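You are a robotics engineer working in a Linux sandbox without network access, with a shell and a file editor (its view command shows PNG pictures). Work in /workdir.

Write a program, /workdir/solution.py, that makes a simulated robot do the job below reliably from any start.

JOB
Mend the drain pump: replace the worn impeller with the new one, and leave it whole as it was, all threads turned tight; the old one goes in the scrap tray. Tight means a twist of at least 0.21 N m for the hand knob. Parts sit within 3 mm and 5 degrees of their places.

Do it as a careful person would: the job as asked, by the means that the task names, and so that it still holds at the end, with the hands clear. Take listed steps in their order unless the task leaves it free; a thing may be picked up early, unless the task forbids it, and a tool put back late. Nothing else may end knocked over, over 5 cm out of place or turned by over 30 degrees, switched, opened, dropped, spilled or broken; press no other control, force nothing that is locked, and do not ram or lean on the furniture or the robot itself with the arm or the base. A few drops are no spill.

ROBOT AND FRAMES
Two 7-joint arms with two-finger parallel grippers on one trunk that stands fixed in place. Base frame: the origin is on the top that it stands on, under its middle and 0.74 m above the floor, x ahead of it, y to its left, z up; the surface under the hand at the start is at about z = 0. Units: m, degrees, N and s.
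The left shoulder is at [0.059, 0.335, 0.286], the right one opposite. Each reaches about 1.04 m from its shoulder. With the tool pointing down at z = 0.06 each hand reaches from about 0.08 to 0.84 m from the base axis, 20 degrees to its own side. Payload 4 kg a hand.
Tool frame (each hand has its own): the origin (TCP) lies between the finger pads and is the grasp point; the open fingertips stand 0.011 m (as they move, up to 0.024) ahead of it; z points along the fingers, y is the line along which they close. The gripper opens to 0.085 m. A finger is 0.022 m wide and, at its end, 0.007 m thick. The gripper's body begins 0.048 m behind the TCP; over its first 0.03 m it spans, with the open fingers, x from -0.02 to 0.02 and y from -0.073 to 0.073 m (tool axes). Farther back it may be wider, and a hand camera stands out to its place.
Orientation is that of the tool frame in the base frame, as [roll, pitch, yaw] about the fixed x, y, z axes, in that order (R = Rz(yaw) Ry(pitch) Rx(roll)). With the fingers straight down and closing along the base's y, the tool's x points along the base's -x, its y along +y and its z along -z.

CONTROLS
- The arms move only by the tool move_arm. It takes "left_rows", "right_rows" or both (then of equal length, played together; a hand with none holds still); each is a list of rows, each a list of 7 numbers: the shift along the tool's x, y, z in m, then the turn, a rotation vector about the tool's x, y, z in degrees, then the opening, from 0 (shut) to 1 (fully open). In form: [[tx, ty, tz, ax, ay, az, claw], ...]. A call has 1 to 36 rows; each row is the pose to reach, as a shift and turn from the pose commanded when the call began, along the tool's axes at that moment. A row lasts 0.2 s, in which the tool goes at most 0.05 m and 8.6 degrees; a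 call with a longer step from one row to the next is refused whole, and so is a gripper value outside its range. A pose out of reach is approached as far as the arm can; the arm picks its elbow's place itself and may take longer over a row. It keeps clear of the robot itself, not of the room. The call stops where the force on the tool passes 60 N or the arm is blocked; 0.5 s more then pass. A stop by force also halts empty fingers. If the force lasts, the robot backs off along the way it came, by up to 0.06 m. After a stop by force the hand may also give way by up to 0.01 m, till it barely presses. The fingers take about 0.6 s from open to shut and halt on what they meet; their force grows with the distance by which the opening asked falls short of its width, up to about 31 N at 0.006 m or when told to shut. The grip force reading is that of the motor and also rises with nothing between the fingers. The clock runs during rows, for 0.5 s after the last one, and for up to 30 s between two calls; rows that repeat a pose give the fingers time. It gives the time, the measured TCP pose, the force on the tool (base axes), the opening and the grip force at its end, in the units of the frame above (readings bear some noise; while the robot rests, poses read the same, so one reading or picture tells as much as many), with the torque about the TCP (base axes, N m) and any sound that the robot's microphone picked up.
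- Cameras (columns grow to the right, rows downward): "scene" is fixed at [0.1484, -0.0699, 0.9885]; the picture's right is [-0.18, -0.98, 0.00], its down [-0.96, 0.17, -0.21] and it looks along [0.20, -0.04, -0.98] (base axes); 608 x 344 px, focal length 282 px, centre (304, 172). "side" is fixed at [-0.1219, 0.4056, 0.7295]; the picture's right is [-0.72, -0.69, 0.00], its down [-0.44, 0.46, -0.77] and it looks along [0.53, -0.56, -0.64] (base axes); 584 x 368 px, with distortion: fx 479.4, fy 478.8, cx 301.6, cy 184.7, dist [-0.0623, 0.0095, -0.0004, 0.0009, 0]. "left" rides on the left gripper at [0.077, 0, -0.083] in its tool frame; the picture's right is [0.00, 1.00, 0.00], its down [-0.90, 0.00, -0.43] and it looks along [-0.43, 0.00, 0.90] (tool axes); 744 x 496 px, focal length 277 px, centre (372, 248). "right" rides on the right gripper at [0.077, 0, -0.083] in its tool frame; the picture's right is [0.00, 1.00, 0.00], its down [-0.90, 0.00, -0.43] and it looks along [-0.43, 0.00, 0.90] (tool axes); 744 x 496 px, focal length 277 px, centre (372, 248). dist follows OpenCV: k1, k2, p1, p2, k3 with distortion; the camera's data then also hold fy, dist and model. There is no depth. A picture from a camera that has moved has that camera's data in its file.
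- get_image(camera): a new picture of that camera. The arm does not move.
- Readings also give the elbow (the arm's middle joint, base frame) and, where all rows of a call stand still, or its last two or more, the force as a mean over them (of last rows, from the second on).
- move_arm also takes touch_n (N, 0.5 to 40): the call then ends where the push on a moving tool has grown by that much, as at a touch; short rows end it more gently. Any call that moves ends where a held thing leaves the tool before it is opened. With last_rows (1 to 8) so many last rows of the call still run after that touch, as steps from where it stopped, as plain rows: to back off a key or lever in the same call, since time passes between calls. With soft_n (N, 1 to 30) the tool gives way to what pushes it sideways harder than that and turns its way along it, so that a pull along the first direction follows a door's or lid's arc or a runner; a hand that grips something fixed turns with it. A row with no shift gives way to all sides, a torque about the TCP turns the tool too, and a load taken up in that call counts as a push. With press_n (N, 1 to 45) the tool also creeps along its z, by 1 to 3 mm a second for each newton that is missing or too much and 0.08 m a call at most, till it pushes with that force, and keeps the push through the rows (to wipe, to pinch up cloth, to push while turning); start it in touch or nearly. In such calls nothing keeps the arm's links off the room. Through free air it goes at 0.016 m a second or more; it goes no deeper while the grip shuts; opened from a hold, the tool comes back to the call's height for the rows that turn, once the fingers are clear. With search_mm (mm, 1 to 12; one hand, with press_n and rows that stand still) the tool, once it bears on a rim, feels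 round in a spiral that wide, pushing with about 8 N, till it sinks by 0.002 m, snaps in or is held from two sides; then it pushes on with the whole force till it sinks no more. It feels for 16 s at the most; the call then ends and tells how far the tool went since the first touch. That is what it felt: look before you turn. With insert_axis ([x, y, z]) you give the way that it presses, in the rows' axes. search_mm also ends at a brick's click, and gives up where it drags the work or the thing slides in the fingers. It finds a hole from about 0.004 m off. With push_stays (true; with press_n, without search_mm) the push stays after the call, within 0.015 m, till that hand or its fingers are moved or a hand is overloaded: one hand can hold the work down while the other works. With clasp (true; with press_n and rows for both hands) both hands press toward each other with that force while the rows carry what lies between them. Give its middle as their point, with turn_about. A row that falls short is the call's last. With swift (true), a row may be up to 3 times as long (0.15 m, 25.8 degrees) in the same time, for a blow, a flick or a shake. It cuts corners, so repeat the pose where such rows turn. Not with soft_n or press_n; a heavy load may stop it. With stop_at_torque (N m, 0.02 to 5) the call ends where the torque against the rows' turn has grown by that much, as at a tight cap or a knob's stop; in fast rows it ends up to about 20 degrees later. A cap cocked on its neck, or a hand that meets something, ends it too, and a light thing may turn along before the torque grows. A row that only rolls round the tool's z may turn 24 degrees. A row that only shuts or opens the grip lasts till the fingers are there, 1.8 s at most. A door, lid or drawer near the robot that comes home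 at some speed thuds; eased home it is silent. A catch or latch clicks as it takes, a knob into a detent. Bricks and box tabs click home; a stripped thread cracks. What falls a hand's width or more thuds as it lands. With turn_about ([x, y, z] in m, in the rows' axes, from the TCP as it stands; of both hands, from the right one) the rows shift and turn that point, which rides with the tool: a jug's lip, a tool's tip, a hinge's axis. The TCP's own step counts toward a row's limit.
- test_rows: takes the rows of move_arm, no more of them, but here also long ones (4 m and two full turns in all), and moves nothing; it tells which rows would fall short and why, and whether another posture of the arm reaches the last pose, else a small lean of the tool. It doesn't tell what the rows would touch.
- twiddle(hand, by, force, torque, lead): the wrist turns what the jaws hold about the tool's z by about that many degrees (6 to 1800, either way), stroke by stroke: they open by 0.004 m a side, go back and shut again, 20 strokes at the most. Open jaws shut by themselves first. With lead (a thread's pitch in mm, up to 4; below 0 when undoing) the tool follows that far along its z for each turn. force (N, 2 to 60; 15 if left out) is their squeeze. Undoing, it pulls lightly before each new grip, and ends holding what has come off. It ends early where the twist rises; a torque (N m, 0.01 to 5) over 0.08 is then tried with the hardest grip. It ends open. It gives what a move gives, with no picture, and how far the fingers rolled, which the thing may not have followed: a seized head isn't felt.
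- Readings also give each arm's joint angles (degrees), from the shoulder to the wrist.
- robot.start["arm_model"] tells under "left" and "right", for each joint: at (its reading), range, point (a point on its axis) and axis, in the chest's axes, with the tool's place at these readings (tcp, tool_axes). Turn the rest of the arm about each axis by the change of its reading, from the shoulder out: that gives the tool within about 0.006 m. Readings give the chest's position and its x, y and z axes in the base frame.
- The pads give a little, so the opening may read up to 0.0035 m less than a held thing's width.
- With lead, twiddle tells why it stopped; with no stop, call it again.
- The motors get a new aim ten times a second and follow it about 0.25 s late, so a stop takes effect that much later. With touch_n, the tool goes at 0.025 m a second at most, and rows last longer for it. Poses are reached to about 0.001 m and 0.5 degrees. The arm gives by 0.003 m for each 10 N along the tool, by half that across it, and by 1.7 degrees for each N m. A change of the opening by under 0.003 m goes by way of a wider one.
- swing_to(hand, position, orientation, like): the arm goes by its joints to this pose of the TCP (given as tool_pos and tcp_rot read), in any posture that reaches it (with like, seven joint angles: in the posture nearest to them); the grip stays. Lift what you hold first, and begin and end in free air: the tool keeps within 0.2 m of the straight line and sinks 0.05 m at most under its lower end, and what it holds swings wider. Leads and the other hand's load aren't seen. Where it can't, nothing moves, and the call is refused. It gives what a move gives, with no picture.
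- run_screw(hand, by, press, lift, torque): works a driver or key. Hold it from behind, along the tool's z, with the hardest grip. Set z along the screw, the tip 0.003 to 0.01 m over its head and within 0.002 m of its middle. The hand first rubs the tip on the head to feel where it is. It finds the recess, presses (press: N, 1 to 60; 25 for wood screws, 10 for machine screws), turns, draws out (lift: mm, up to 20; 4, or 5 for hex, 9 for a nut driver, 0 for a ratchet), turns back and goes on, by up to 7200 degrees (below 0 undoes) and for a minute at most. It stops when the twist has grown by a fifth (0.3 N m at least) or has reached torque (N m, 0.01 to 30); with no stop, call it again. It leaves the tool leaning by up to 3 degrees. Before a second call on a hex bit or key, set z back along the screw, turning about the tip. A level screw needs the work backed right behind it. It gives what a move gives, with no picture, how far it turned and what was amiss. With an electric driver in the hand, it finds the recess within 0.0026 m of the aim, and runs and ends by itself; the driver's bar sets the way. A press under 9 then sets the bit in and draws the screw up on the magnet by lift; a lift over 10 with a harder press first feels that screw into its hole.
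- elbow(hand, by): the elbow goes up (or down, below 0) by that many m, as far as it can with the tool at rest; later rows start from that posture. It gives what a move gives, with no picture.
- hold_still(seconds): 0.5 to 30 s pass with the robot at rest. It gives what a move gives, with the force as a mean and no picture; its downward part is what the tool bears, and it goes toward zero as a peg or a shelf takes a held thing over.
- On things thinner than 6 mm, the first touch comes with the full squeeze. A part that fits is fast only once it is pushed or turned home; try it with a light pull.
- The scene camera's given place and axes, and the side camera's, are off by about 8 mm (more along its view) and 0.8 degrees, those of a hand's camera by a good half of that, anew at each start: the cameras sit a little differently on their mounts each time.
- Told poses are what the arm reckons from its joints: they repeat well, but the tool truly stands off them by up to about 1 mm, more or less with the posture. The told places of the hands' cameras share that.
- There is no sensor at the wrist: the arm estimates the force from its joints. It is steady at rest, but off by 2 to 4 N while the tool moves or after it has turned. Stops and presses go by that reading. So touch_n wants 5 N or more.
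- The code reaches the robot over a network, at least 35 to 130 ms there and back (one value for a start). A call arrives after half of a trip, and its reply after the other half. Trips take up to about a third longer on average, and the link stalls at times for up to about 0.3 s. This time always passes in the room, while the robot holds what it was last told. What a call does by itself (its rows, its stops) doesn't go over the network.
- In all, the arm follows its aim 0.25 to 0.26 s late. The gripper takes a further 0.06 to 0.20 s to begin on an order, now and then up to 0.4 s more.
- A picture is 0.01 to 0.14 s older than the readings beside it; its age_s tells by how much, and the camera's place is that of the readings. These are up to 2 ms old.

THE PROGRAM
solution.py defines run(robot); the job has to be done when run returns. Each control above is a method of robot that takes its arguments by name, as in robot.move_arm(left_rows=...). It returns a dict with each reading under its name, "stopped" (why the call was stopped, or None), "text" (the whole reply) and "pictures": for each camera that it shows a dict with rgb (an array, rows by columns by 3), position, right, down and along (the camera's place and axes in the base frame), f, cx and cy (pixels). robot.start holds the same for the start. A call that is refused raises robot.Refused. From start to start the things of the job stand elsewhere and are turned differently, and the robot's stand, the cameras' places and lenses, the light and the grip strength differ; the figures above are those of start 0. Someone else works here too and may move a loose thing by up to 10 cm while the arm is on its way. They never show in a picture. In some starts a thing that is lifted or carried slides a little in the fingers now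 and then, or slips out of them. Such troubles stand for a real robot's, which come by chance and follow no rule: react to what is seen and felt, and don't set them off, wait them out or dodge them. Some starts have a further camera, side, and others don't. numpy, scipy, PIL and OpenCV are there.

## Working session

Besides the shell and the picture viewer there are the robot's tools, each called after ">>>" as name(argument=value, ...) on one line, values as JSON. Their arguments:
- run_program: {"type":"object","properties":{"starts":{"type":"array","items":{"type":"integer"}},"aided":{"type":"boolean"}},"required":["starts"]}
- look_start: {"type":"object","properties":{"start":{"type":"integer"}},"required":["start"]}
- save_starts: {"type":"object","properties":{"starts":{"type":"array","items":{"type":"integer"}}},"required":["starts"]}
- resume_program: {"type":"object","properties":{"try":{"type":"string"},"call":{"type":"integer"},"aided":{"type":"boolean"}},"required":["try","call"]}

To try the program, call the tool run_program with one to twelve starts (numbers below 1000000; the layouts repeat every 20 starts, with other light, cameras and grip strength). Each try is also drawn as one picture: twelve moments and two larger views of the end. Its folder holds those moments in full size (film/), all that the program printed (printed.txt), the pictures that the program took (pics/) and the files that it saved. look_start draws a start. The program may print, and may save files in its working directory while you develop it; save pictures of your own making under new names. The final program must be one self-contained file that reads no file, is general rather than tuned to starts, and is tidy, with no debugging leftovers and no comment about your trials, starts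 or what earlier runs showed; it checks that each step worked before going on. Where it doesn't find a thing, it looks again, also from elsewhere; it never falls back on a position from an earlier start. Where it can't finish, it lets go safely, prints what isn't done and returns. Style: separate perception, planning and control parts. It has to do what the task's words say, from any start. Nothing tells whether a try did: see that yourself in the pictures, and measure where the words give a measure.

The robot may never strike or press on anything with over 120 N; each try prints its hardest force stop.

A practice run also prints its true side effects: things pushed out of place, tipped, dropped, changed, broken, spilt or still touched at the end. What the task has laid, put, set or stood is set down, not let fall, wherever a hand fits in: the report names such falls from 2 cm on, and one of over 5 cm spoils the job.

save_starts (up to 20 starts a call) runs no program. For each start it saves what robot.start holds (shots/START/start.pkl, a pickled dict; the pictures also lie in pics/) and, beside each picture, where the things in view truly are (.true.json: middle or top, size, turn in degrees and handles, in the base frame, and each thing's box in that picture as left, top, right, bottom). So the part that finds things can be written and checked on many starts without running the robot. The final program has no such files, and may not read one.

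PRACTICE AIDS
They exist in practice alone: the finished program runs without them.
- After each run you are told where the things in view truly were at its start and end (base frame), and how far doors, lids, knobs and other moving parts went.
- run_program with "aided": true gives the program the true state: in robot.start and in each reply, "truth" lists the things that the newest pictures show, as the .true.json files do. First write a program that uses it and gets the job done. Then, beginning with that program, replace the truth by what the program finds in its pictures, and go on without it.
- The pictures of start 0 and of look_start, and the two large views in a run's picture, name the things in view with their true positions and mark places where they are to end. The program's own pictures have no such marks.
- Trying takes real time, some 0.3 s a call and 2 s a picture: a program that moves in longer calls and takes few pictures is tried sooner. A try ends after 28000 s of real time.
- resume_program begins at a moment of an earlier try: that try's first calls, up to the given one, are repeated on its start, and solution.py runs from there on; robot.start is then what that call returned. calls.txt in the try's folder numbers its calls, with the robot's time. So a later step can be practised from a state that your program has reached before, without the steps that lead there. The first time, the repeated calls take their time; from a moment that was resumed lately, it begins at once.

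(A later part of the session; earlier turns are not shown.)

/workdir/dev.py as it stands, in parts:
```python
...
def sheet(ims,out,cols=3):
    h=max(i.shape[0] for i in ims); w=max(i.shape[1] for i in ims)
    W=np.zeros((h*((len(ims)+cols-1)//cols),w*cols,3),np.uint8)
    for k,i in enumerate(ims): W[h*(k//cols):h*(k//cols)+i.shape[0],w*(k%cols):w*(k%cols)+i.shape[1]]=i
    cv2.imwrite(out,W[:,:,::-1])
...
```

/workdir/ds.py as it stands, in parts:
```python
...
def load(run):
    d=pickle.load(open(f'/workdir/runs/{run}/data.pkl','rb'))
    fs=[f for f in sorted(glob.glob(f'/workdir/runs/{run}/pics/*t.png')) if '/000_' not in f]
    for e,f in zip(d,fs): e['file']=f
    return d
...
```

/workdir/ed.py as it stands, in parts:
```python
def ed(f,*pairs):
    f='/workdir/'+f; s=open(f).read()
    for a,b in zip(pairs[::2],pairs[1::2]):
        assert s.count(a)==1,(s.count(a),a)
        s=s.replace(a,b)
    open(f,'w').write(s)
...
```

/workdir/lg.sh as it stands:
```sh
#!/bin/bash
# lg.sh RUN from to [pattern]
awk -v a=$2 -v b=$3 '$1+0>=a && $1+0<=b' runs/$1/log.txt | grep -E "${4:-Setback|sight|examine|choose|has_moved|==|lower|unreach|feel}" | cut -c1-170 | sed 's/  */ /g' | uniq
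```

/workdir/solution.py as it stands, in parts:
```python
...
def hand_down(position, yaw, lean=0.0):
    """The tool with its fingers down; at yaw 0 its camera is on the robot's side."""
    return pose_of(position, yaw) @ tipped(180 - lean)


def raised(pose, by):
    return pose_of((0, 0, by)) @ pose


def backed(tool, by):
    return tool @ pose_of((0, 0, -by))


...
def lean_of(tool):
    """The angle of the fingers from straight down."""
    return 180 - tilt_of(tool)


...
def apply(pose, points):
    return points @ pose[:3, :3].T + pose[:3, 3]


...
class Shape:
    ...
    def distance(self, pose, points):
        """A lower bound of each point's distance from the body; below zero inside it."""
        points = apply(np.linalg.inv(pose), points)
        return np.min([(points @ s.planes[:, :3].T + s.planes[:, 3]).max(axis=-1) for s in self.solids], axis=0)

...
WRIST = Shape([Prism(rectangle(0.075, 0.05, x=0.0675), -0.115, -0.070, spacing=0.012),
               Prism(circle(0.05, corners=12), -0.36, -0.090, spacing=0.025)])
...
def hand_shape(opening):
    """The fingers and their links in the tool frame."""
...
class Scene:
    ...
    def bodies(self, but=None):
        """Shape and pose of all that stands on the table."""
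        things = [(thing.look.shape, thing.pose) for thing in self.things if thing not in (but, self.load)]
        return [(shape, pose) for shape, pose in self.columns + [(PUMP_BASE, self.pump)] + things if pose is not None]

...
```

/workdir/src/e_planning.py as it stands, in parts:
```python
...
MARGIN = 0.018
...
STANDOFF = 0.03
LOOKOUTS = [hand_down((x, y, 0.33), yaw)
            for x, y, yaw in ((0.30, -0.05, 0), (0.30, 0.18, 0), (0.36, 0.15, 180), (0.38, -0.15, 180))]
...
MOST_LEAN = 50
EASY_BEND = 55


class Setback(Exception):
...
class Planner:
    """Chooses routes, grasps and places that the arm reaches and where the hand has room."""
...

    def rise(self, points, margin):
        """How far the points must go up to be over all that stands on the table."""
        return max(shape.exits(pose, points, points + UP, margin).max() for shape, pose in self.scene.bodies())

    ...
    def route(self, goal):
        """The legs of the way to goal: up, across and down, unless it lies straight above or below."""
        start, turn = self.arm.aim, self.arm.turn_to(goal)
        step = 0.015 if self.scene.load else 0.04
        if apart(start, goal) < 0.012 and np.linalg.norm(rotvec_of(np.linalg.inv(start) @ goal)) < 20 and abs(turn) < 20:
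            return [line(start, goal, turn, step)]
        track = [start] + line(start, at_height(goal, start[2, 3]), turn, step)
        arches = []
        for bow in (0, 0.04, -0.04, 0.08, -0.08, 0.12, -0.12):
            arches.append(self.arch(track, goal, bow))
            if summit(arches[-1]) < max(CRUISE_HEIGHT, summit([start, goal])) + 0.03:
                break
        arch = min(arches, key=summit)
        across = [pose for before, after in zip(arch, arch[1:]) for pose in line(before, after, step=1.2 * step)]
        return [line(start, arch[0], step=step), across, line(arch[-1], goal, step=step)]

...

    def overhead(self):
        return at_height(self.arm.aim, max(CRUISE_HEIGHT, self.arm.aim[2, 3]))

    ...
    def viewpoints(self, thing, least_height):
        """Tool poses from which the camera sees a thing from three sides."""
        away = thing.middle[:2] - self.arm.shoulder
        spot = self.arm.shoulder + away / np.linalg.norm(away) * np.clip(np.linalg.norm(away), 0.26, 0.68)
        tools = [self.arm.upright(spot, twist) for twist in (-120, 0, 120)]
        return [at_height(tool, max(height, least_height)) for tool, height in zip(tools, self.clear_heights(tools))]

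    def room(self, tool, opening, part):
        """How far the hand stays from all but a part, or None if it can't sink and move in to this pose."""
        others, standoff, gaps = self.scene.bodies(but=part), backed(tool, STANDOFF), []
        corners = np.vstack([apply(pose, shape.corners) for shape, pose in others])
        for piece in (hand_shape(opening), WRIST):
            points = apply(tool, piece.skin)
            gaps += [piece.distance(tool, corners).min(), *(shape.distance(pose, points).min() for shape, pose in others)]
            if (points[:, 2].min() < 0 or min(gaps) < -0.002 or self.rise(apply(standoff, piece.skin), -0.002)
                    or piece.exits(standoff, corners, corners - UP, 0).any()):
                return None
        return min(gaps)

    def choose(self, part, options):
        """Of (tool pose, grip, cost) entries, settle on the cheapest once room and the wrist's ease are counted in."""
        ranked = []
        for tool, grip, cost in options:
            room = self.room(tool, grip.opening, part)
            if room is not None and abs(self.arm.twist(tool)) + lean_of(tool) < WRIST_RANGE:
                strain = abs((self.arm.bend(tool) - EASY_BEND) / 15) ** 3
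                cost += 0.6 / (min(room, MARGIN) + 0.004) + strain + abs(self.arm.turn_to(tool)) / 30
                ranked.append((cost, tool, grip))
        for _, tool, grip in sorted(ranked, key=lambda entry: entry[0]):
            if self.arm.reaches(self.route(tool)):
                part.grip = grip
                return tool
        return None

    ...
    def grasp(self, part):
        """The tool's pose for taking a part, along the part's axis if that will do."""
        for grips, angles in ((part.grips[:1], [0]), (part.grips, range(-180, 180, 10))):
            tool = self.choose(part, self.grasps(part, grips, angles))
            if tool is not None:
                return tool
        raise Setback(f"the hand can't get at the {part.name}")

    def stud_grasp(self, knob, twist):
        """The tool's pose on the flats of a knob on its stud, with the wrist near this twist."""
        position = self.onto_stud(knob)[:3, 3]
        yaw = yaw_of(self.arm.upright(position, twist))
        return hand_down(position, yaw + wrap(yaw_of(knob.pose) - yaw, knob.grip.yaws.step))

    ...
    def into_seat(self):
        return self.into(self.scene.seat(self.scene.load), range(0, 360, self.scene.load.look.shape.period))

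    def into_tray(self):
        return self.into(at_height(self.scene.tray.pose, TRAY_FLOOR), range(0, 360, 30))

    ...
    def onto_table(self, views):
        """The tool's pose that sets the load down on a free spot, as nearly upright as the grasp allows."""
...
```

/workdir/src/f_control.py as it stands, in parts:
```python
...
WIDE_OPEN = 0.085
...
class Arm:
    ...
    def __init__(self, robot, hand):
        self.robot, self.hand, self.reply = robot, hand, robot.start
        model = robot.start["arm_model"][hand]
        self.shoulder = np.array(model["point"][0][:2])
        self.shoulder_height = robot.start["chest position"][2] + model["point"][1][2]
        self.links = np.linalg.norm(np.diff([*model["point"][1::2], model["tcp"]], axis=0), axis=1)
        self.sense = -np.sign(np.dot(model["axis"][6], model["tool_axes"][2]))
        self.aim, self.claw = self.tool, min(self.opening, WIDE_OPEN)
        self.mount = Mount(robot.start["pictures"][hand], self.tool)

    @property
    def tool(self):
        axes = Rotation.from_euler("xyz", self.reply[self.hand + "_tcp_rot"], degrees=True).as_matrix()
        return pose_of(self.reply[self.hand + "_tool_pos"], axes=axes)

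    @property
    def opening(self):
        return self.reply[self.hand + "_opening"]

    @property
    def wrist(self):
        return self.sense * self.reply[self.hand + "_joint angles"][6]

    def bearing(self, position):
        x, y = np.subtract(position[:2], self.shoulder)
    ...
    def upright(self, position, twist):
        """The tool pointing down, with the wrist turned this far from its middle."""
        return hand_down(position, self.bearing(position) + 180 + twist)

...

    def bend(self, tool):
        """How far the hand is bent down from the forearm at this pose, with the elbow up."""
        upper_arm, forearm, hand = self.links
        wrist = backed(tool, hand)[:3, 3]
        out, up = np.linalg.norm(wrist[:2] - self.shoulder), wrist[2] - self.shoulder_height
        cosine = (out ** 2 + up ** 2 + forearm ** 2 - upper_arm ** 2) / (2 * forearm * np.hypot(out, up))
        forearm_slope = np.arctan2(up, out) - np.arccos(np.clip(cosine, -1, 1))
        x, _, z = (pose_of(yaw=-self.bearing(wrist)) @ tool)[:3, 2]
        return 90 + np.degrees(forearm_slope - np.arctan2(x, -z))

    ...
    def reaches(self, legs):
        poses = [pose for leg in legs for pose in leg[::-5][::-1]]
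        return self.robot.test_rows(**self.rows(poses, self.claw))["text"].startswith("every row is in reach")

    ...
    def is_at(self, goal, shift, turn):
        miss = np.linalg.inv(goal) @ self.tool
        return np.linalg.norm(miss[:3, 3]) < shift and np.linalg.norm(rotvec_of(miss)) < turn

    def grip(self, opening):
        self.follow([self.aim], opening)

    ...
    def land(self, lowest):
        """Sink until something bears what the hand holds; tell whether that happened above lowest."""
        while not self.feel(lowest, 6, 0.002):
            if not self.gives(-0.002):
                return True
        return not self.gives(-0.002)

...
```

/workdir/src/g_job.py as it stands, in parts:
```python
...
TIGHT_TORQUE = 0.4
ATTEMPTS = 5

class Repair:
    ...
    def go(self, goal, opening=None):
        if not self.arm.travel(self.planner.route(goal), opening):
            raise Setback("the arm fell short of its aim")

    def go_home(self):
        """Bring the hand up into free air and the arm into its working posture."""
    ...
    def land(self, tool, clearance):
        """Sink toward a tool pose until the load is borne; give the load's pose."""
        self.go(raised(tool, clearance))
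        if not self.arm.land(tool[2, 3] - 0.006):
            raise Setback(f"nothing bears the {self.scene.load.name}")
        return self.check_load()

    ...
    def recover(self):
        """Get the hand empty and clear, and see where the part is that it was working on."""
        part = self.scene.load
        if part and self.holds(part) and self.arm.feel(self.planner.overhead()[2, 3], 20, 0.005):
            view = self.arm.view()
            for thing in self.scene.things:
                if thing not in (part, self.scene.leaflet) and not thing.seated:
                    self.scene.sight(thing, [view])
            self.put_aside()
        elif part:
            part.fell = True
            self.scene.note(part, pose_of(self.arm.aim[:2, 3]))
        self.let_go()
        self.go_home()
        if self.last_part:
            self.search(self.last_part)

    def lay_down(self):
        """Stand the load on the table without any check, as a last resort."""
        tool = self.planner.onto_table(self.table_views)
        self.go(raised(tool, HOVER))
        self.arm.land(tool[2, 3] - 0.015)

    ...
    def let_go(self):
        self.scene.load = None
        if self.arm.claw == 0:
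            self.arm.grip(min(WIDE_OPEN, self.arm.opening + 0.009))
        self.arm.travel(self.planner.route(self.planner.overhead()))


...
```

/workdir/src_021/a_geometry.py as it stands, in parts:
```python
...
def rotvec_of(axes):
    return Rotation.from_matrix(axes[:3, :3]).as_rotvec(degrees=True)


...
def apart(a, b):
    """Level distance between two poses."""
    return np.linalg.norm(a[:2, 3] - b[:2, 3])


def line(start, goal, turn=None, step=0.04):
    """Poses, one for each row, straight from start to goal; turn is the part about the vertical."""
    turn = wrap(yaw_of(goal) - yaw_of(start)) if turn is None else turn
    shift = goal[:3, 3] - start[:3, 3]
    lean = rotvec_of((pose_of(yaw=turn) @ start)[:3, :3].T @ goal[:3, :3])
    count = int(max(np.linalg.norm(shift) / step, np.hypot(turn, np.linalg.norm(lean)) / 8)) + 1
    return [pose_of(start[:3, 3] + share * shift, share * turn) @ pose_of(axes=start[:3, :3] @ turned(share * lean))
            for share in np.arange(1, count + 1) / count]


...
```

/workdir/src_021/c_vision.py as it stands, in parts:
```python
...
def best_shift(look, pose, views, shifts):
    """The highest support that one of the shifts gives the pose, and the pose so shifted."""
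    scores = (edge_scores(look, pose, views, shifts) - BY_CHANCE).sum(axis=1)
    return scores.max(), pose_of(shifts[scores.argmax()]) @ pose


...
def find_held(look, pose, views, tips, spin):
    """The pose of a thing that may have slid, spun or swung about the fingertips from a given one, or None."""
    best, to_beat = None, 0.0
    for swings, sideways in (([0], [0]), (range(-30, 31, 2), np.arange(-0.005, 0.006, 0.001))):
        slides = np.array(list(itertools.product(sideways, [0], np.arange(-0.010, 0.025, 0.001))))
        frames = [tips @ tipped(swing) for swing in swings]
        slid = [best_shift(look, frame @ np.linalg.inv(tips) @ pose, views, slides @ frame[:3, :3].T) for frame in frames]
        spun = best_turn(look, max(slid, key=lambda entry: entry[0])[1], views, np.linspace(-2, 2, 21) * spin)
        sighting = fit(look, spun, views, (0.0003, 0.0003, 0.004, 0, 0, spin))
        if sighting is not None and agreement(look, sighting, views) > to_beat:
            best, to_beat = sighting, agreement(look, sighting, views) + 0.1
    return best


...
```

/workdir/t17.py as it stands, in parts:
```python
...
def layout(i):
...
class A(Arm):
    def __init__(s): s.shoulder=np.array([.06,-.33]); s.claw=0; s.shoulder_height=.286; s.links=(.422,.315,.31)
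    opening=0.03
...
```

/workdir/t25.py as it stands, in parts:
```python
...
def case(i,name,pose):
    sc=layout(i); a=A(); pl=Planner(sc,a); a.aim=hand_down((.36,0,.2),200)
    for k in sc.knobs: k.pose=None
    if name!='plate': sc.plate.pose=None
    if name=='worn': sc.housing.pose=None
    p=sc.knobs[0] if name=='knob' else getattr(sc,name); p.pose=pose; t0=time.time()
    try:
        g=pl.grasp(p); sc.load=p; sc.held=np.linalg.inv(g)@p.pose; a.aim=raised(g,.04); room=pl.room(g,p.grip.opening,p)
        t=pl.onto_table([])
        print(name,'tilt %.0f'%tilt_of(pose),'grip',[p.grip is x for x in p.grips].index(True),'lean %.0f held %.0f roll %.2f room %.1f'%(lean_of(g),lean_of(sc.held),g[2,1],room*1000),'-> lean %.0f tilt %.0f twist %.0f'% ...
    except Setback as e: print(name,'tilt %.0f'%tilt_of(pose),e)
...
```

```bash
cd /workdir && python - <<'E'
import pickle
D=pickle.load(open('runs/022_start15/data.pkl','rb'))
for i,e in enumerate(D[:42]):
    print(i,round(e['t']),e['tag'][-30:],[(t['centre'],t['yaw']) for t in e['truth'] if t['name']=='scrap tray'],[(t['centre'],t['tilt']) for t in e['truth'] if t['name']=='hand knob'])
E
./lg.sh 022_start15 330 490 'Setback|sight|choose|has_moved|==|feel|grip|reach|gives' | cut -c1-150; grep -h "leant" runs/022_start5/log.txt | head -3; grep -l "leant\|hardest press" runs/*/log.txt
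```

```text
0 13 a>/wrapped/find_pump/view_from [([0.189, -0.036, 0.012], 168.0)] [([0.325, 0.246, 0.116], 0), ([0.325, 0.154, 0.116], 0)]
1 22 a>/wrapped/find_pump/view_from [([0.189, -0.036, 0.012], 168.0)] [([0.325, 0.246, 0.116], 0), ([0.325, 0.154, 0.116], 0)]
2 25 a>/wrapped/find_pump/view_from [([0.189, -0.036, 0.012], 168.0)] [([0.325, 0.246, 0.116], 0), ([0.325, 0.154, 0.116], 0)]
3 30 a>/wrapped/find_pump/view_from [([0.189, -0.036, 0.012], 168.0)] [([0.325, 0.246, 0.116], 0), ([0.325, 0.154, 0.116], 0)]
4 36 a>/wrapped/find_pump/view_from [([0.189, -0.036, 0.012], 168.0)] [([0.325, 0.246, 0.116], 0), ([0.325, 0.154, 0.116], 0)]
5 40 a>/wrapped/find_pump/view_from [([0.189, -0.036, 0.012], 168.0)] [([0.325, 0.246, 0.116], 0), ([0.325, 0.154, 0.116], 0)]
6 58 a>/take_off_knob/hover/look_at [([0.189, -0.036, 0.012], 168.0)] [([0.325, 0.246, 0.116], 0), ([0.325, 0.154, 0.116], 0)]
7 192 knob/put_aside/land/check_load [([0.189, -0.036, 0.012], 168.0)] [([0.229, 0.15, 0.013], 0), ([0.325, 0.154, 0.116], 0)]
8 195 knob/put_aside/release/look_at [([0.189, -0.036, 0.012], 168.0)] [([0.229, 0.15, 0.013], 0), ([0.325, 0.154, 0.116], 0)]
9 206 a>/take_off_knob/hover/look_at [([0.189, -0.036, 0.012], 168.0)] [([0.229, 0.15, 0.013], 0), ([0.325, 0.154, 0.116], 0)]
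10 348 rsist/recover/search/view_from [([0.189, -0.036, 0.012], 168.0)] [([0.229, 0.15, 0.013], 0), ([0.175, 0.04, 0.013], 180)]
11 354 rsist/recover/search/view_from [([0.189, -0.036, 0.012], 168.0)] [([0.229, 0.15, 0.013], 0), ([0.175, 0.04, 0.013], 180)]
12 360 rsist/recover/search/view_from [([0.189, -0.036, 0.012], 168.0)] [([0.229, 0.15, 0.013], 0), ([0.175, 0.04, 0.013], 180)]
13 370 cover/search/examine/view_from [([0.189, -0.036, 0.012], 168.0)] [([0.229, 0.15, 0.013], 0), ([0.175, 0.04, 0.013], 180)]
14 376 cover/search/examine/view_from [([0.189, -0.036, 0.012], 168.0)] [([0.229, 0.15, 0.013], 0), ([0.175, 0.04, 0.013], 180)]
15 384 cover/search/examine/view_from [([0.189, -0.036, 0.012], 168.0)] [([0.229, 0.15, 0.013], 0), ([0.175, 0.04, 0.013], 180)]
16 400 e_off_knob/take_off/take/reach [([0.188, -0.035, 0.012], 168.0)] [([0.229, 0.15, 0.013], 0), ([0.175, 0.04, 0.013], 180)]
17 416 rsist/recover/search/view_from [([0.188, -0.035, 0.012], 168.0)] [([0.229, 0.15, 0.013], 0), ([0.175, 0.04, 0.013], 180)]
18 422 rsist/recover/search/view_from [([0.188, -0.035, 0.012], 168.0)] [([0.229, 0.15, 0.013], 0), ([0.175, 0.04, 0.013], 180)]
19 427 rsist/recover/search/view_from [([0.188, -0.035, 0.012], 168.0)] [([0.229, 0.15, 0.013], 0), ([0.175, 0.04, 0.013], 180)]
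20 437 cover/search/examine/view_from [([0.188, -0.035, 0.012], 168.0)] [([0.229, 0.15, 0.013], 0), ([0.175, 0.04, 0.013], 180)]
21 446 cover/search/examine/view_from [([0.188, -0.035, 0.012], 168.0)] [([0.229, 0.15, 0.013], 0), ([0.175, 0.04, 0.013], 180)]
22 453 cover/search/examine/view_from [([0.188, -0.035, 0.012], 168.0)] [([0.229, 0.15, 0.013], 0), ([0.175, 0.04, 0.013], 180)]
23 471 e_off_knob/take_off/take/reach [([0.188, -0.034, 0.012], 168.0)] [([0.229, 0.15, 0.013], 0), ([0.175, 0.04, 0.013], 180)]
24 504 rsist/recover/search/view_from [([0.418, -0.023, 0.012], 170.0)] [([0.229, 0.15, 0.013], 0), ([0.378, 0.082, 0.014], 60)]
25 511 rsist/recover/search/view_from [([0.418, -0.023, 0.012], 170.0)] [([0.229, 0.15, 0.013], 0), ([0.378, 0.082, 0.014], 60)]
26 517 rsist/recover/search/view_from [([0.418, -0.023, 0.012], 170.0)] [([0.229, 0.15, 0.013], 0), ([0.378, 0.082, 0.014], 60)]
27 527 cover/search/examine/view_from [([0.418, -0.023, 0.012], 170.0)] [([0.229, 0.15, 0.013], 0), ([0.378, 0.082, 0.014], 60)]
28 536 cover/search/examine/view_from [([0.418, -0.023, 0.012], 170.0)] [([0.229, 0.15, 0.013], 0), ([0.378, 0.082, 0.014], 60)]
29 546 cover/search/examine/view_from [([0.418, -0.023, 0.012], 170.0)] [([0.229, 0.15, 0.013], 0), ([0.378, 0.082, 0.014], 60)]
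30 561 e_off_knob/take_off/take/reach [([0.418, -0.023, 0.012], 170.0)] [([0.229, 0.15, 0.013], 0), ([0.378, 0.082, 0.014], 60)]
31 578 _off/put_aside/land/check_load [([0.418, -0.025, 0.012], 171.0)] [([0.229, 0.15, 0.013], 0), ([0.4, 0.061, 0.021], 1)]
32 596 aside/release/search/view_from [([0.416, -0.027, 0.012], 172.0)] [([0.229, 0.15, 0.013], 0), ([0.4, 0.061, 0.013], 0)]
33 604 aside/release/search/view_from [([0.416, -0.027, 0.012], 172.0)] [([0.229, 0.15, 0.013], 0), ([0.4, 0.061, 0.013], 0)]
34 610 aside/release/search/view_from [([0.416, -0.027, 0.012], 172.0)] [([0.229, 0.15, 0.013], 0), ([0.4, 0.061, 0.013], 0)]
35 619 lease/search/examine/view_from [([0.416, -0.027, 0.012], 172.0)] [([0.229, 0.15, 0.013], 0), ([0.4, 0.061, 0.013], 0)]
36 626 lease/search/examine/view_from [([0.416, -0.027, 0.012], 172.0)] [([0.229, 0.15, 0.013], 0), ([0.4, 0.061, 0.013], 0)]
37 633 lease/search/examine/view_from [([0.416, -0.027, 0.012], 172.0)] [([0.229, 0.15, 0.013], 0), ([0.4, 0.061, 0.013], 0)]
38 646 take_off/take/hover/look_at [([0.416, -0.027, 0.012], 172.0)] [([0.229, 0.15, 0.013], 0), ([0.4, 0.061, 0.013], 0)]
39 667 _off/put_aside/land/check_load [([0.416, -0.027, 0.012], 172.0)] [([0.229, 0.15, 0.013], 0), ([0.4, 0.061, 0.013], 0)]
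40 674 run/run/persist/recover [([0.416, -0.027, 0.012], 172.0)] [([0.229, 0.15, 0.013], 0), ([0.4, 0.061, 0.013], 0)]
41 690 over/put_aside/land/check_load [([0.416, -0.027, 0.012], 172.0)] [([0.229, 0.15, 0.013], 0), ([0.4, 0.061, 0.013], 0)]
 332.0 Setback: dropped on purpose
 333.0 grip 1 [300.3 122.7 171.8] [179.9, 0.0, -161.5] F [-1.0, 0.7, 1.3] op 0.0468 q [53, 35, -15, 84, 10, 62, 129]
 359.9 sight hand knob True (177.3 42.6 0.0 y20.0 t0) err(2.3 2.6 0.0 y-4) tilt 180 a0.55 pic 12 1.0s
 384.0 sight_fallen hand knob True (173.3 39.6 25.7 y59.4 t175) err(-1.7 -0.4 25.7 y35) tilt 180 a0.76 pic 15 8.6s
 384.0 == take off hand knob 2
 384.0 choose None pic 15 0.0s
 384.0 choose (188.2 36.3 27.3 y-12.5 t134) pic 15 0.6s
 400.0 reach 7 [188.4 36.9 27.9] [178.5, -45.6, 168.4] F [2.3, -2.7, 3.6] op 0.0397 q [29, 57, -20, 102, -26, 53, 145]
 400.0 has_moved hand knob True err(-1.7 -0.4 25.7 y35) tilt 180 a0.34 pic 16 0.1s
 400.0 Setback: the hand knob has moved
 427.3 sight hand knob True (175.3 38.6 0.0 y9.0 t0) err(0.3 -1.4 0.0 y-15) tilt 180 a0.56 pic 19 0.6s
 452.6 sight_fallen hand knob True (174.1 40.8 26.9 y60.2 t176) err(-0.9 0.8 26.9 y-36) tilt 180 a0.76 pic 22 11.6s
 452.6 == take off hand knob 2
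 452.6 choose None pic 22 0.0s
 452.6 choose (189.1 37.7 28.3 y-11.9 t134) pic 22 0.7s
 470.9 reach 6 [189.8 38.6 28.3] [-177.8, -45.8, 166.2] F [-0.3, 1.3, 1.7] op 0.0387 q [28, 58, -25, 99, -20, 54, 137]
 470.9 has_moved hand knob False err(-0.9 0.8 26.9 y-36) tilt 180 a0.44 pic 23 0.1s
 476.7 grip 1 [189.8 38.2 28.7] [-178.0, -45.9, 166.3] F [-0.8, 0.7, 2.5] op 0.0329 q [27, 58, -25, 99, -20, 54, 137]
 478.1 feel 4 [189.4 37.7 42.8] [-178.1, -45.8, 166.4] F [-0.2, 1.1, -2.7] op 0.0329 q [27, 57, -25, 100, -20, 55, 136]
 478.1 choose None pic 23 0.1s
 478.1 unreachable right hand would fall short: row 9, 10, 11 (row 9: joint 6, 7 at its end (1 is at the shoulder); short by 0.006 m and 54.0 degrees;
 478.1 unreachable right hand would fall short: row 8, 9, 10 (row 8: joint 6, 7 at its end (1 is at the shoulder); short by 0.007 m and 50.0 degrees; 
 478.1 choose None pic 23 0.3s
 478.1 unreachable right hand would fall short: row 9, 10, 11 (row 9: joint 6, 7 at its end (1 is at the shoulder); short by 0.007 m and 55.0 degrees;
 478.1 choose (396.9 42.8 30.9 y-11.9 t138) pic 23 0.2s
 487.5 Setback: dropped on purpose
 488.4 grip 1 [397.3 43. 78.1] [179.8, 42.1, 167.8] F [0.1, 1.3, 0.7] op 0.0468 q [96, 49, 36, 110, 36, 27, 64]
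 782.1       travel 28 [ 446.7 -162.7  149.8] [-179.6, 32.9, -26.2] F [3.8, -0.4, -1.5] op 0.044 q [29, 47, 35, 83, -37, 92, -12] the right wrist leant on something, up to 44 N hardest press of base, trunk or arm so far: 37 N stops so far: 1 stopped in row 26 (right hand): the arm was blocked (hand on something outside); the commanded pose is now the
runs/016_start10/log.txt
runs/022_start5/log.txt
```

View /workdir/runs/022_start5/film.png

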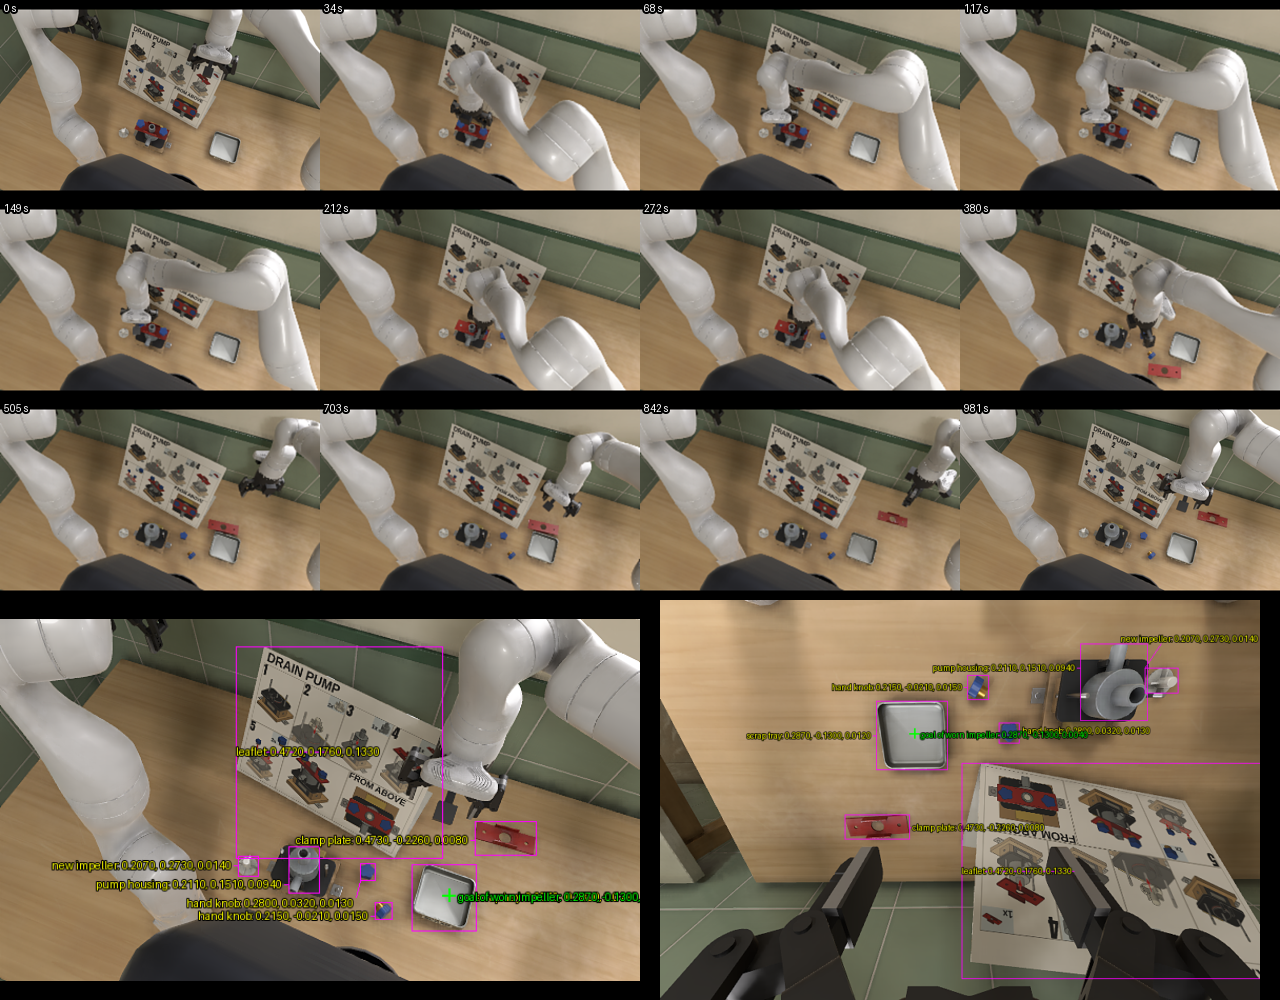

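```bash
cd /workdir && grep -H "Setback" runs/*_start1[0-3][0-9]/printed.txt | grep -v "start123" | cut -c1-120; grep -h "leant" runs/016_start10/log.txt | head -2 | cut -c1-250
```

```text
runs/015_start100/printed.txt: 455.8 Setback: the scrap tray has moved
runs/015_start100/printed.txt: 588.1 Setback: the new impeller doesn't sit true
runs/015_start104/printed.txt: 536.9 Setback: the arm was stopped: stopped in row 1 (right hand): the held thing left th
runs/015_start105/printed.txt: 573.7 Setback: the clamp plate has slipped out of the fingers
runs/018_start127/printed.txt: 520.1 Setback: the pump housing doesn't go into its seat
runs/018_start132/printed.txt: 484.2 Setback: the pump housing can't be fitted with this grasp
 627.2       travel 20 [ 402.2 -246.6  119.5] [-179.9, 52.2, 37.1] F [1.5, 2.3, 0.0] op 0.0231 q7 34.8 the right forearm leant on something, up to 55 N stops so far: 1 stopped in row 20 (right hand): the arm was blocked (forearm on something outside)
 643.6       travel 3 [ 408.2 -252.3  117.4] [-179.8, 54.4, 37.0] F [0.9, 0.5, 2.0] op 0.0231 q7 35.0 the right forearm leant on something, up to 44 N hardest press of base, trunk or arm so far: 34 N stops so far: 2 stopped in row 3 (right hand): the
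```

```bash
cd /workdir && cat > t26.py <<'E'
from t17 import *
ims=[]
for i in range(20):
    s=pickle.load(open(f'shots/{i}/start.pkl','rb')); p=s['pictures']['scene']; sc=layout(i)
    xs=np.arange(1.0,0,-0.004); ys=np.arange(0.7,-0.7,-0.004)
    G=np.dstack([*np.meshgrid(xs,ys,indexing='ij'),np.zeros((len(xs),len(ys)))])-p['position']
    L=G@np.array([p['right'],p['down'],p['along']]).T
    uv=(np.array([p['cx'],p['cy']])+p['f']*L[...,:2]/L[...,2:]).astype(np.float32)
    im=cv2.remap(np.asarray(p['rgb']),uv,None,cv2.INTER_LINEAR)
    r=int((1-sc.pump[0,3]-0.4)/0.004); cv2.line(im,(0,r),(350,r),(255,0,0)); cv2.putText(im,'%d %.3f'%(i,sc.pump[0,3]),(5,15),0,.5,(255,255,0)); ims.append(im)
sheet(ims,'v/m2.png',5)
E
python t26.py
```

```text
(no output)
```

View /workdir/v/m2.png

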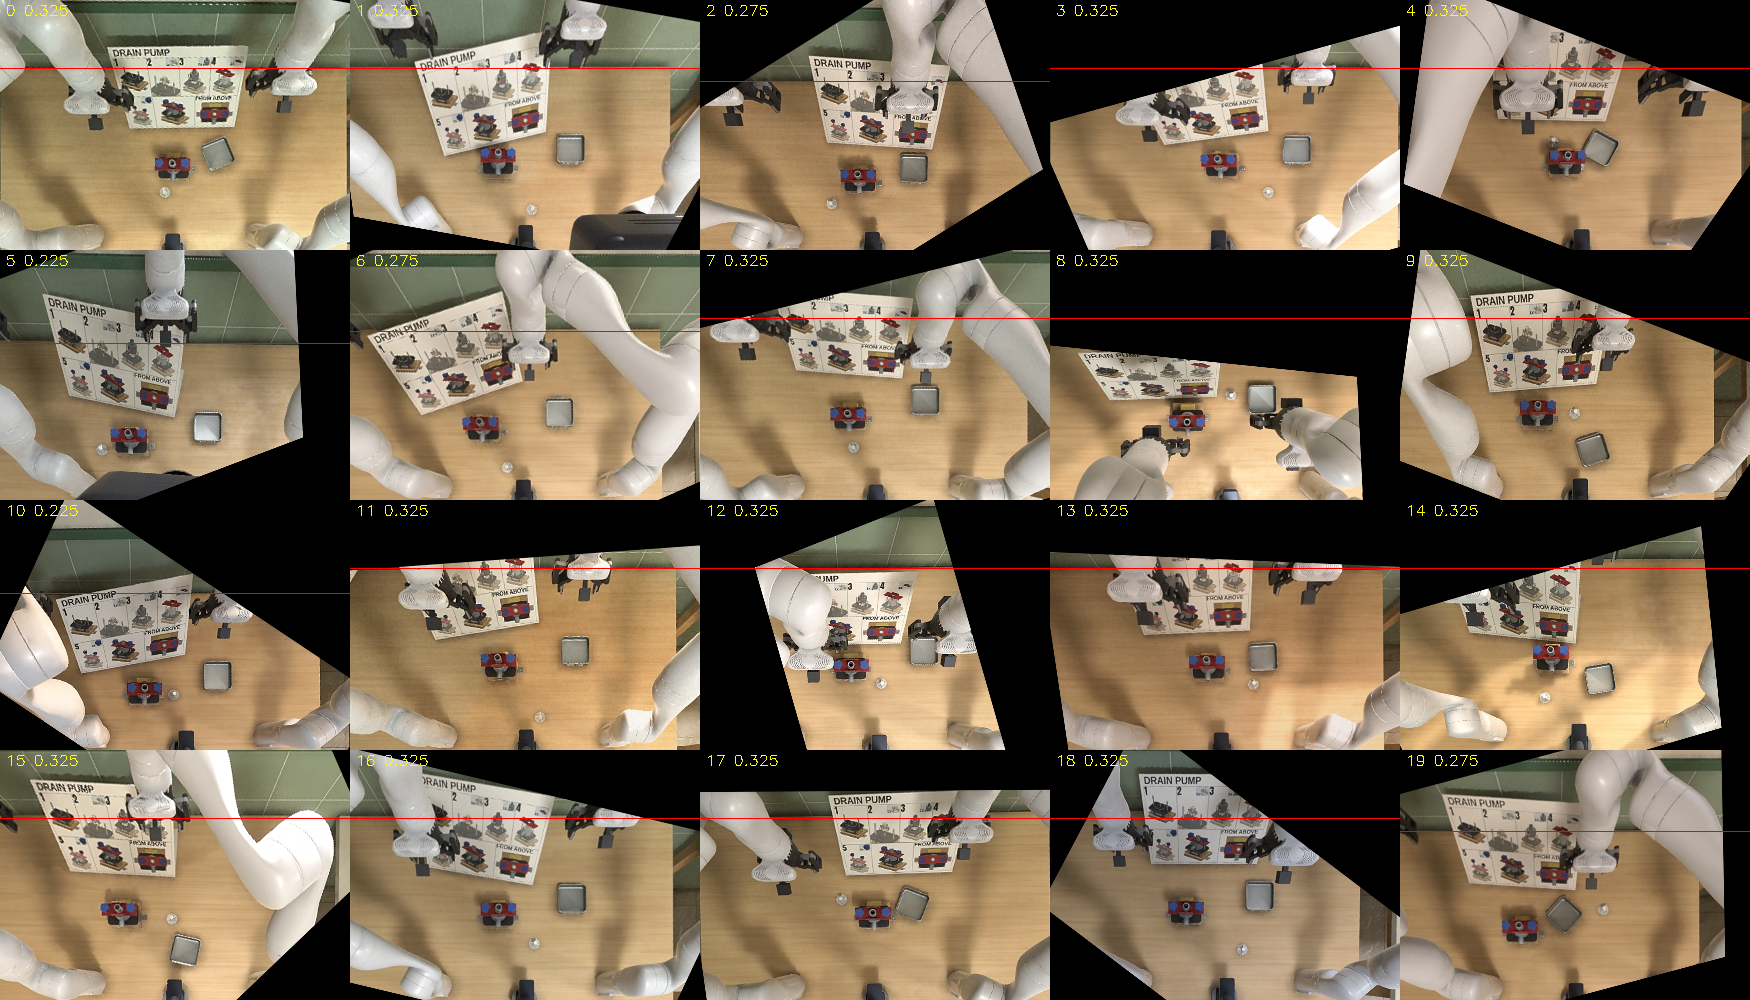

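```bash
cd /workdir && python - <<'E'
from ed import *
ed('src/e_planning.py',
'EASY_BEND = 55\n','EASY_BEND = 55\nROOM_BEHIND_PUMP = 0.28\n',
'''        tools = [self.arm.upright(spot, twist) for twist in (-120, 0, 120)]
''','''        tools = [self.arm.upright((min(x, self.farthest - 0.01), y), twist) for twist in (-120, 0, 120)]
''',
'        spot = self.arm.shoulder + away','        x, y = self.arm.shoulder + away',
'''    def rise(self, points, margin):
''','''    @property
    def farthest(self):
        """How far ahead the wrist may go and yet keep off the wall."""
        return self.scene.pump[0, 3] + ROOM_BEHIND_PUMP

    def rise(self, points, margin):
''',
'''            if self.arm.reaches(self.route(tool)):
''','''            if self.can_go(tool):
''',
'''    def overhead(self):
''','''    def can_go(self, goal):
        legs = self.route(goal)
        return (all(self.arm.wrist_point(pose)[0] < self.farthest for leg in legs for pose in leg)
                and self.arm.reaches(legs))

    def overhead(self):
''',
'''        others, standoff, gaps = self.scene.bodies(but=part), backed(tool, STANDOFF), []
        corners = np.vstack([apply(pose, shape.corners) for shape, pose in others])
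        for piece in (hand_shape(opening), WRIST):
''','''        others, standoff = self.scene.bodies(but=part), backed(tool, STANDOFF)
        corners = np.vstack([apply(pose, shape.corners) for shape, pose in others])
        gaps = [shape.distance(pose, apply(tool, hand_shape(grip.width).skin)).min() for shape, pose in others]
        for piece in (hand_shape(grip.opening), WRIST):
''',
'def room(self, tool, opening, part):','def room(self, tool, grip, part):',
'self.room(tool, grip.opening, part)','self.room(tool, grip, part)',
'0.6 / (min(room, MARGIN) + 0.004)','0.5 / (min(room, MARGIN) + 0.0025)')
ed('src/f_control.py',
'''    def bend(self, tool):
''','''    def wrist_point(self, tool):
        return backed(tool, self.hand_length)[:3, 3]

    def bend(self, tool):
''',
'''        upper_arm, forearm, hand = self.links
        wrist = backed(tool, hand)[:3, 3]
''','''        wrist = self.wrist_point(tool)
''',
'forearm ** 2 - upper_arm ** 2) / (2 * forearm *','self.forearm ** 2 - self.upper_arm ** 2) / (2 * self.forearm *',
'''        self.shoulder_height = robot.start["chest position"][2] + model["point"][1][2]
        self.links = np.linalg.norm(np.diff([*model["point"][1::2], model["tcp"]], axis=0), axis=1)
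''','''        joints = np.array([*model["point"][1::2], model["tcp"]])
        self.shoulder_height = robot.start["chest position"][2] + joints[0, 2]
        self.upper_arm, self.forearm, self.hand_length = np.linalg.norm(np.diff(joints, axis=0), axis=1)
''')
ed('src/g_job.py',
'self.arm.land(tool[2, 3] - 0.006):','self.arm.land(tool[2, 3] - (0.006 if lean_of(tool) < 5 else 0.025)):',
'self.arm.land(tool[2, 3] - 0.015)','self.arm.land(tool[2, 3] - 0.04)',
'''        self.let_go()
        self.go(LOOKOUTS[0], WIDE_OPEN)
''','''        self.let_go()
        self.go_home()
''','ATTEMPTS = 5','ATTEMPTS = 7')
ed('t25.py','pl.room(g,p.grip.opening,p)','pl.room(g,p.grip,p)')
ed('t17.py','s.links=(.422,.315,.31)','s.upper_arm,s.forearm,s.hand_length=(.422,.315,.31)')
E
cat > t27.py <<'E'
from t17 import *
for i in range(20):
    sc=layout(i); a=A(); pl=Planner(sc,a); a.aim=hand_down((.36,0,.2),200); out=[]
    for p in (*sc.knobs,sc.plate,sc.housing,sc.worn):
        g=pl.grasp(p); r=pl.room(g,p.grip,p); sc.load=p; sc.held=np.linalg.inv(g)@p.pose; a.aim=raised(g,p.grip.draw)
        t=pl.into_tray() if p is sc.worn else pl.onto_table([]); out.append('%.0f/%.0f%s'%(r*1000,1000*pl.room(t,p.grip,p),'!'*int(lean_of(g)>1))); p.pose=t@sc.held; sc.load=None; a.aim=raised(t,.045)
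    for p in (sc.new,sc.housing,sc.plate,*sc.knobs):
        g=pl.grasp(p); r=pl.room(g,p.grip,p); sc.load=p; sc.held=np.linalg.inv(g)@p.pose; a.aim=raised(g,p.grip.draw)
        t=pl.into_seat(); out.append('%.0f/%.0f%s'%(r*1000,1000*pl.room(t,p.grip,p),'!'*int(lean_of(g)>1))); p.pose=t@sc.held; sc.load=None; a.aim=raised(t,.045)
    print(i,*out)
E
python t27.py; ./build.sh final; awk 'length>120{print FILENAME": "FNR": "length}' src/*; python -m pyflakes solution.py 2>&1 | head
```

```text
0 3/13 3/21 1/69 12/48 6/22 13/6 48/12 69/1 13/3 21/3
1 3/21 3/21 1/27 12/45 6/24 33/6 45/12 27/1 23/3 21/3
2 3/19 3/21 1/22 12/28 6/24 24/6 28/12 22/1 19/3 26/3
3 3/23 3/21 1/69 12/43 6/22 59/6 43/12 69/1 23/3 21/3
4 3/21 3/21 1/69 12/35 6/22 13/6 35/12 69/1 23/3 21/3
5 3/19 3/19 1/51 12/64 6/24 24/6 64/12 51/1 16/3 24/3
6 3/20 3/19 1/51 12/43 6/24 31/6 43/12 51/1 20/3 19/3
7 3/19 3/13 1/26 12/51 6/24 24/6 51/12 26/1 23/3 13/3
8 3/21 3/21 1/35 12/27 6/24 16/5 27/12 35/1 21/3 39/3
9 3/21 3/21 1/34 12/28 6/22 31/6 28/12 34/1 21/3 39/3
10 3/19 3/19 1/31 12/60 6/24 13/6 60/12 31/1 19/3 24/3
11 3/21 3/21 1/36 12/48 6/24 36/6 48/12 35/1 23/3 21/3
12 3/21 3/21 1/66 12/24 6/24 17/6 24/12 66/1 23/3 21/3
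13 3/21 3/21 1/69 12/62 6/24 29/6 62/12 69/1 23/3 21/3
14 3/21 3/19 1/26 12/53 6/24 29/6 53/12 26/1 23/3 19/3
15 3/21 3/19 1/61 12/33 6/24 26/6 33/12 62/1 23/3 19/3
16 3/21 3/21 1/66 12/39 6/24 24/6 39/12 66/1 23/3 21/3
17 3/23 3/13 1/62 12/31 6/22 30/6 31/12 69/1 23/3 13/3
18 3/21 3/21 1/43 12/51 6/24 25/6 51/12 43/1 21/3 39/3
19 3/21 3/15 1/39 12/18 6/22 26/6 18/12 39/1 23/3 15/3
1582 solution.py
src/c_vision.py: 350: 122
src/e_planning.py: 62: 121
src/e_planning.py: 110: 122
python3.13: No module named pyflakes
```

```bash
cd /workdir && python - <<'E'
from ed import *
ed('src/c_vision.py','''        slid = [best_shift(look, frame @ np.linalg.inv(tips) @ pose, views, slides @ frame[:3, :3].T) for frame in frames]
''','''        slid = [best_shift(look, frame @ from_tips, views, slides @ frame[:3, :3].T) for frame in frames]
''','    best, to_beat = None, 0.0\n','    best, to_beat, from_tips = None, 0.0, np.linalg.inv(tips) @ pose\n')
ed('src/e_planning.py','''        if apart(start, goal) < 0.012 and np.linalg.norm(rotvec_of(np.linalg.inv(start) @ goal)) < 20 and abs(turn) < 20:
''','''        if apart(start, goal) < 0.012 and max(abs(turn), angle_between(start, goal)) < 20:
''','''            gaps += [piece.distance(tool, corners).min(), *(shape.distance(pose, points).min() for shape, pose in others)]
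''','''            gaps += [shape.distance(pose, points).min() for shape, pose in others]
            gaps.append(piece.distance(tool, corners).min())
''')
ed('src/a_geometry.py','''def line(start, goal''','''def angle_between(a, b):
    return np.linalg.norm(rotvec_of(np.linalg.inv(a) @ b))


def line(start, goal''')
ed('src/f_control.py','''        miss = np.linalg.inv(goal) @ self.tool
        return np.linalg.norm(miss[:3, 3]) < shift and np.linalg.norm(rotvec_of(miss)) < turn
''','''        return np.linalg.norm((self.tool - goal)[:3, 3]) < shift and angle_between(self.tool, goal) < turn
''')
E
./build.sh final; python - <<'E'
import ast,re,collections
s=open('/workdir/solution.py').read(); c=collections.Counter(re.findall(r'\w+',s)); t=ast.parse(s)
names=set()
for n in ast.walk(t):
    if isinstance(n,(ast.FunctionDef,ast.ClassDef)): names.add(n.name)
    elif isinstance(n,ast.Name) and isinstance(n.ctx,ast.Store): names.add(n.id)
    elif isinstance(n,ast.Attribute) and isinstance(n.ctx,ast.Store): names.add(n.attr)
    elif isinstance(n,ast.alias): names.add(n.asname or n.name)
used={n.id for n in ast.walk(t) if isinstance(n,ast.Name) and isinstance(n.ctx,ast.Load)}|{n.attr for n in ast.walk(t) if isinstance(n,ast.Attribute) and isinstance(n.ctx,ast.Load)}
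print(sorted(names-used))
for m in re.finditer(r'\n{4,}',s): print('blank',s[:m.start()].count('\n'))
for m in re.finditer(r'[^\n]\n\n?# =====+\n# \w',s): print('hdr',s[:m.start()].count('\n'))
E
awk 'length>120' solution.py
```

```text
1586 solution.py
['_', '__init__']
hdr 1051
```

```bash
cd /workdir && echo >> src/d_scene.py && ./build.sh final && sed -n 1046,1060p solution.py && grep -n -B4 -A2 "^TABLE_MIDDLE" solution.py && rm -rf src_023 && cp -r src src_023
```

```text
1587 solution.py
        shape = self.scene.load.look.shape
        hanging = hand_down((0, 0, 0), yaw_of(self.arm.aim)) @ self.scene.held
        spots = self.free_spots(shape.radius + (0 if tilt_of(hanging) < 25 else 0.02), views)
        for lean, spot in itertools.product((MOST_LEAN, 42, 35), spots):
            tool = self.delivery(pose_of(spot), range(0, 360, 30), shape.resting(righted(hanging, lean)))
            if tool is not None:
                return tool
        raise Setback(f"there is no free spot for the {self.scene.load.name}")
# ======================================================================================
# Control
# ======================================================================================

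WIDE_OPEN = 0.085
MOST_ROWS = 36

723-    "hand knob": Look(KNOB, blueness, KNOB.prisms[0], 72, rests=[(61, 36), (90, 36), (180, 0)]),
724-}
725-
726-
727:TABLE_MIDDLE, TABLE_SPAN = pose_of((0.35, 0.0)), 0.42
728-
729-
```

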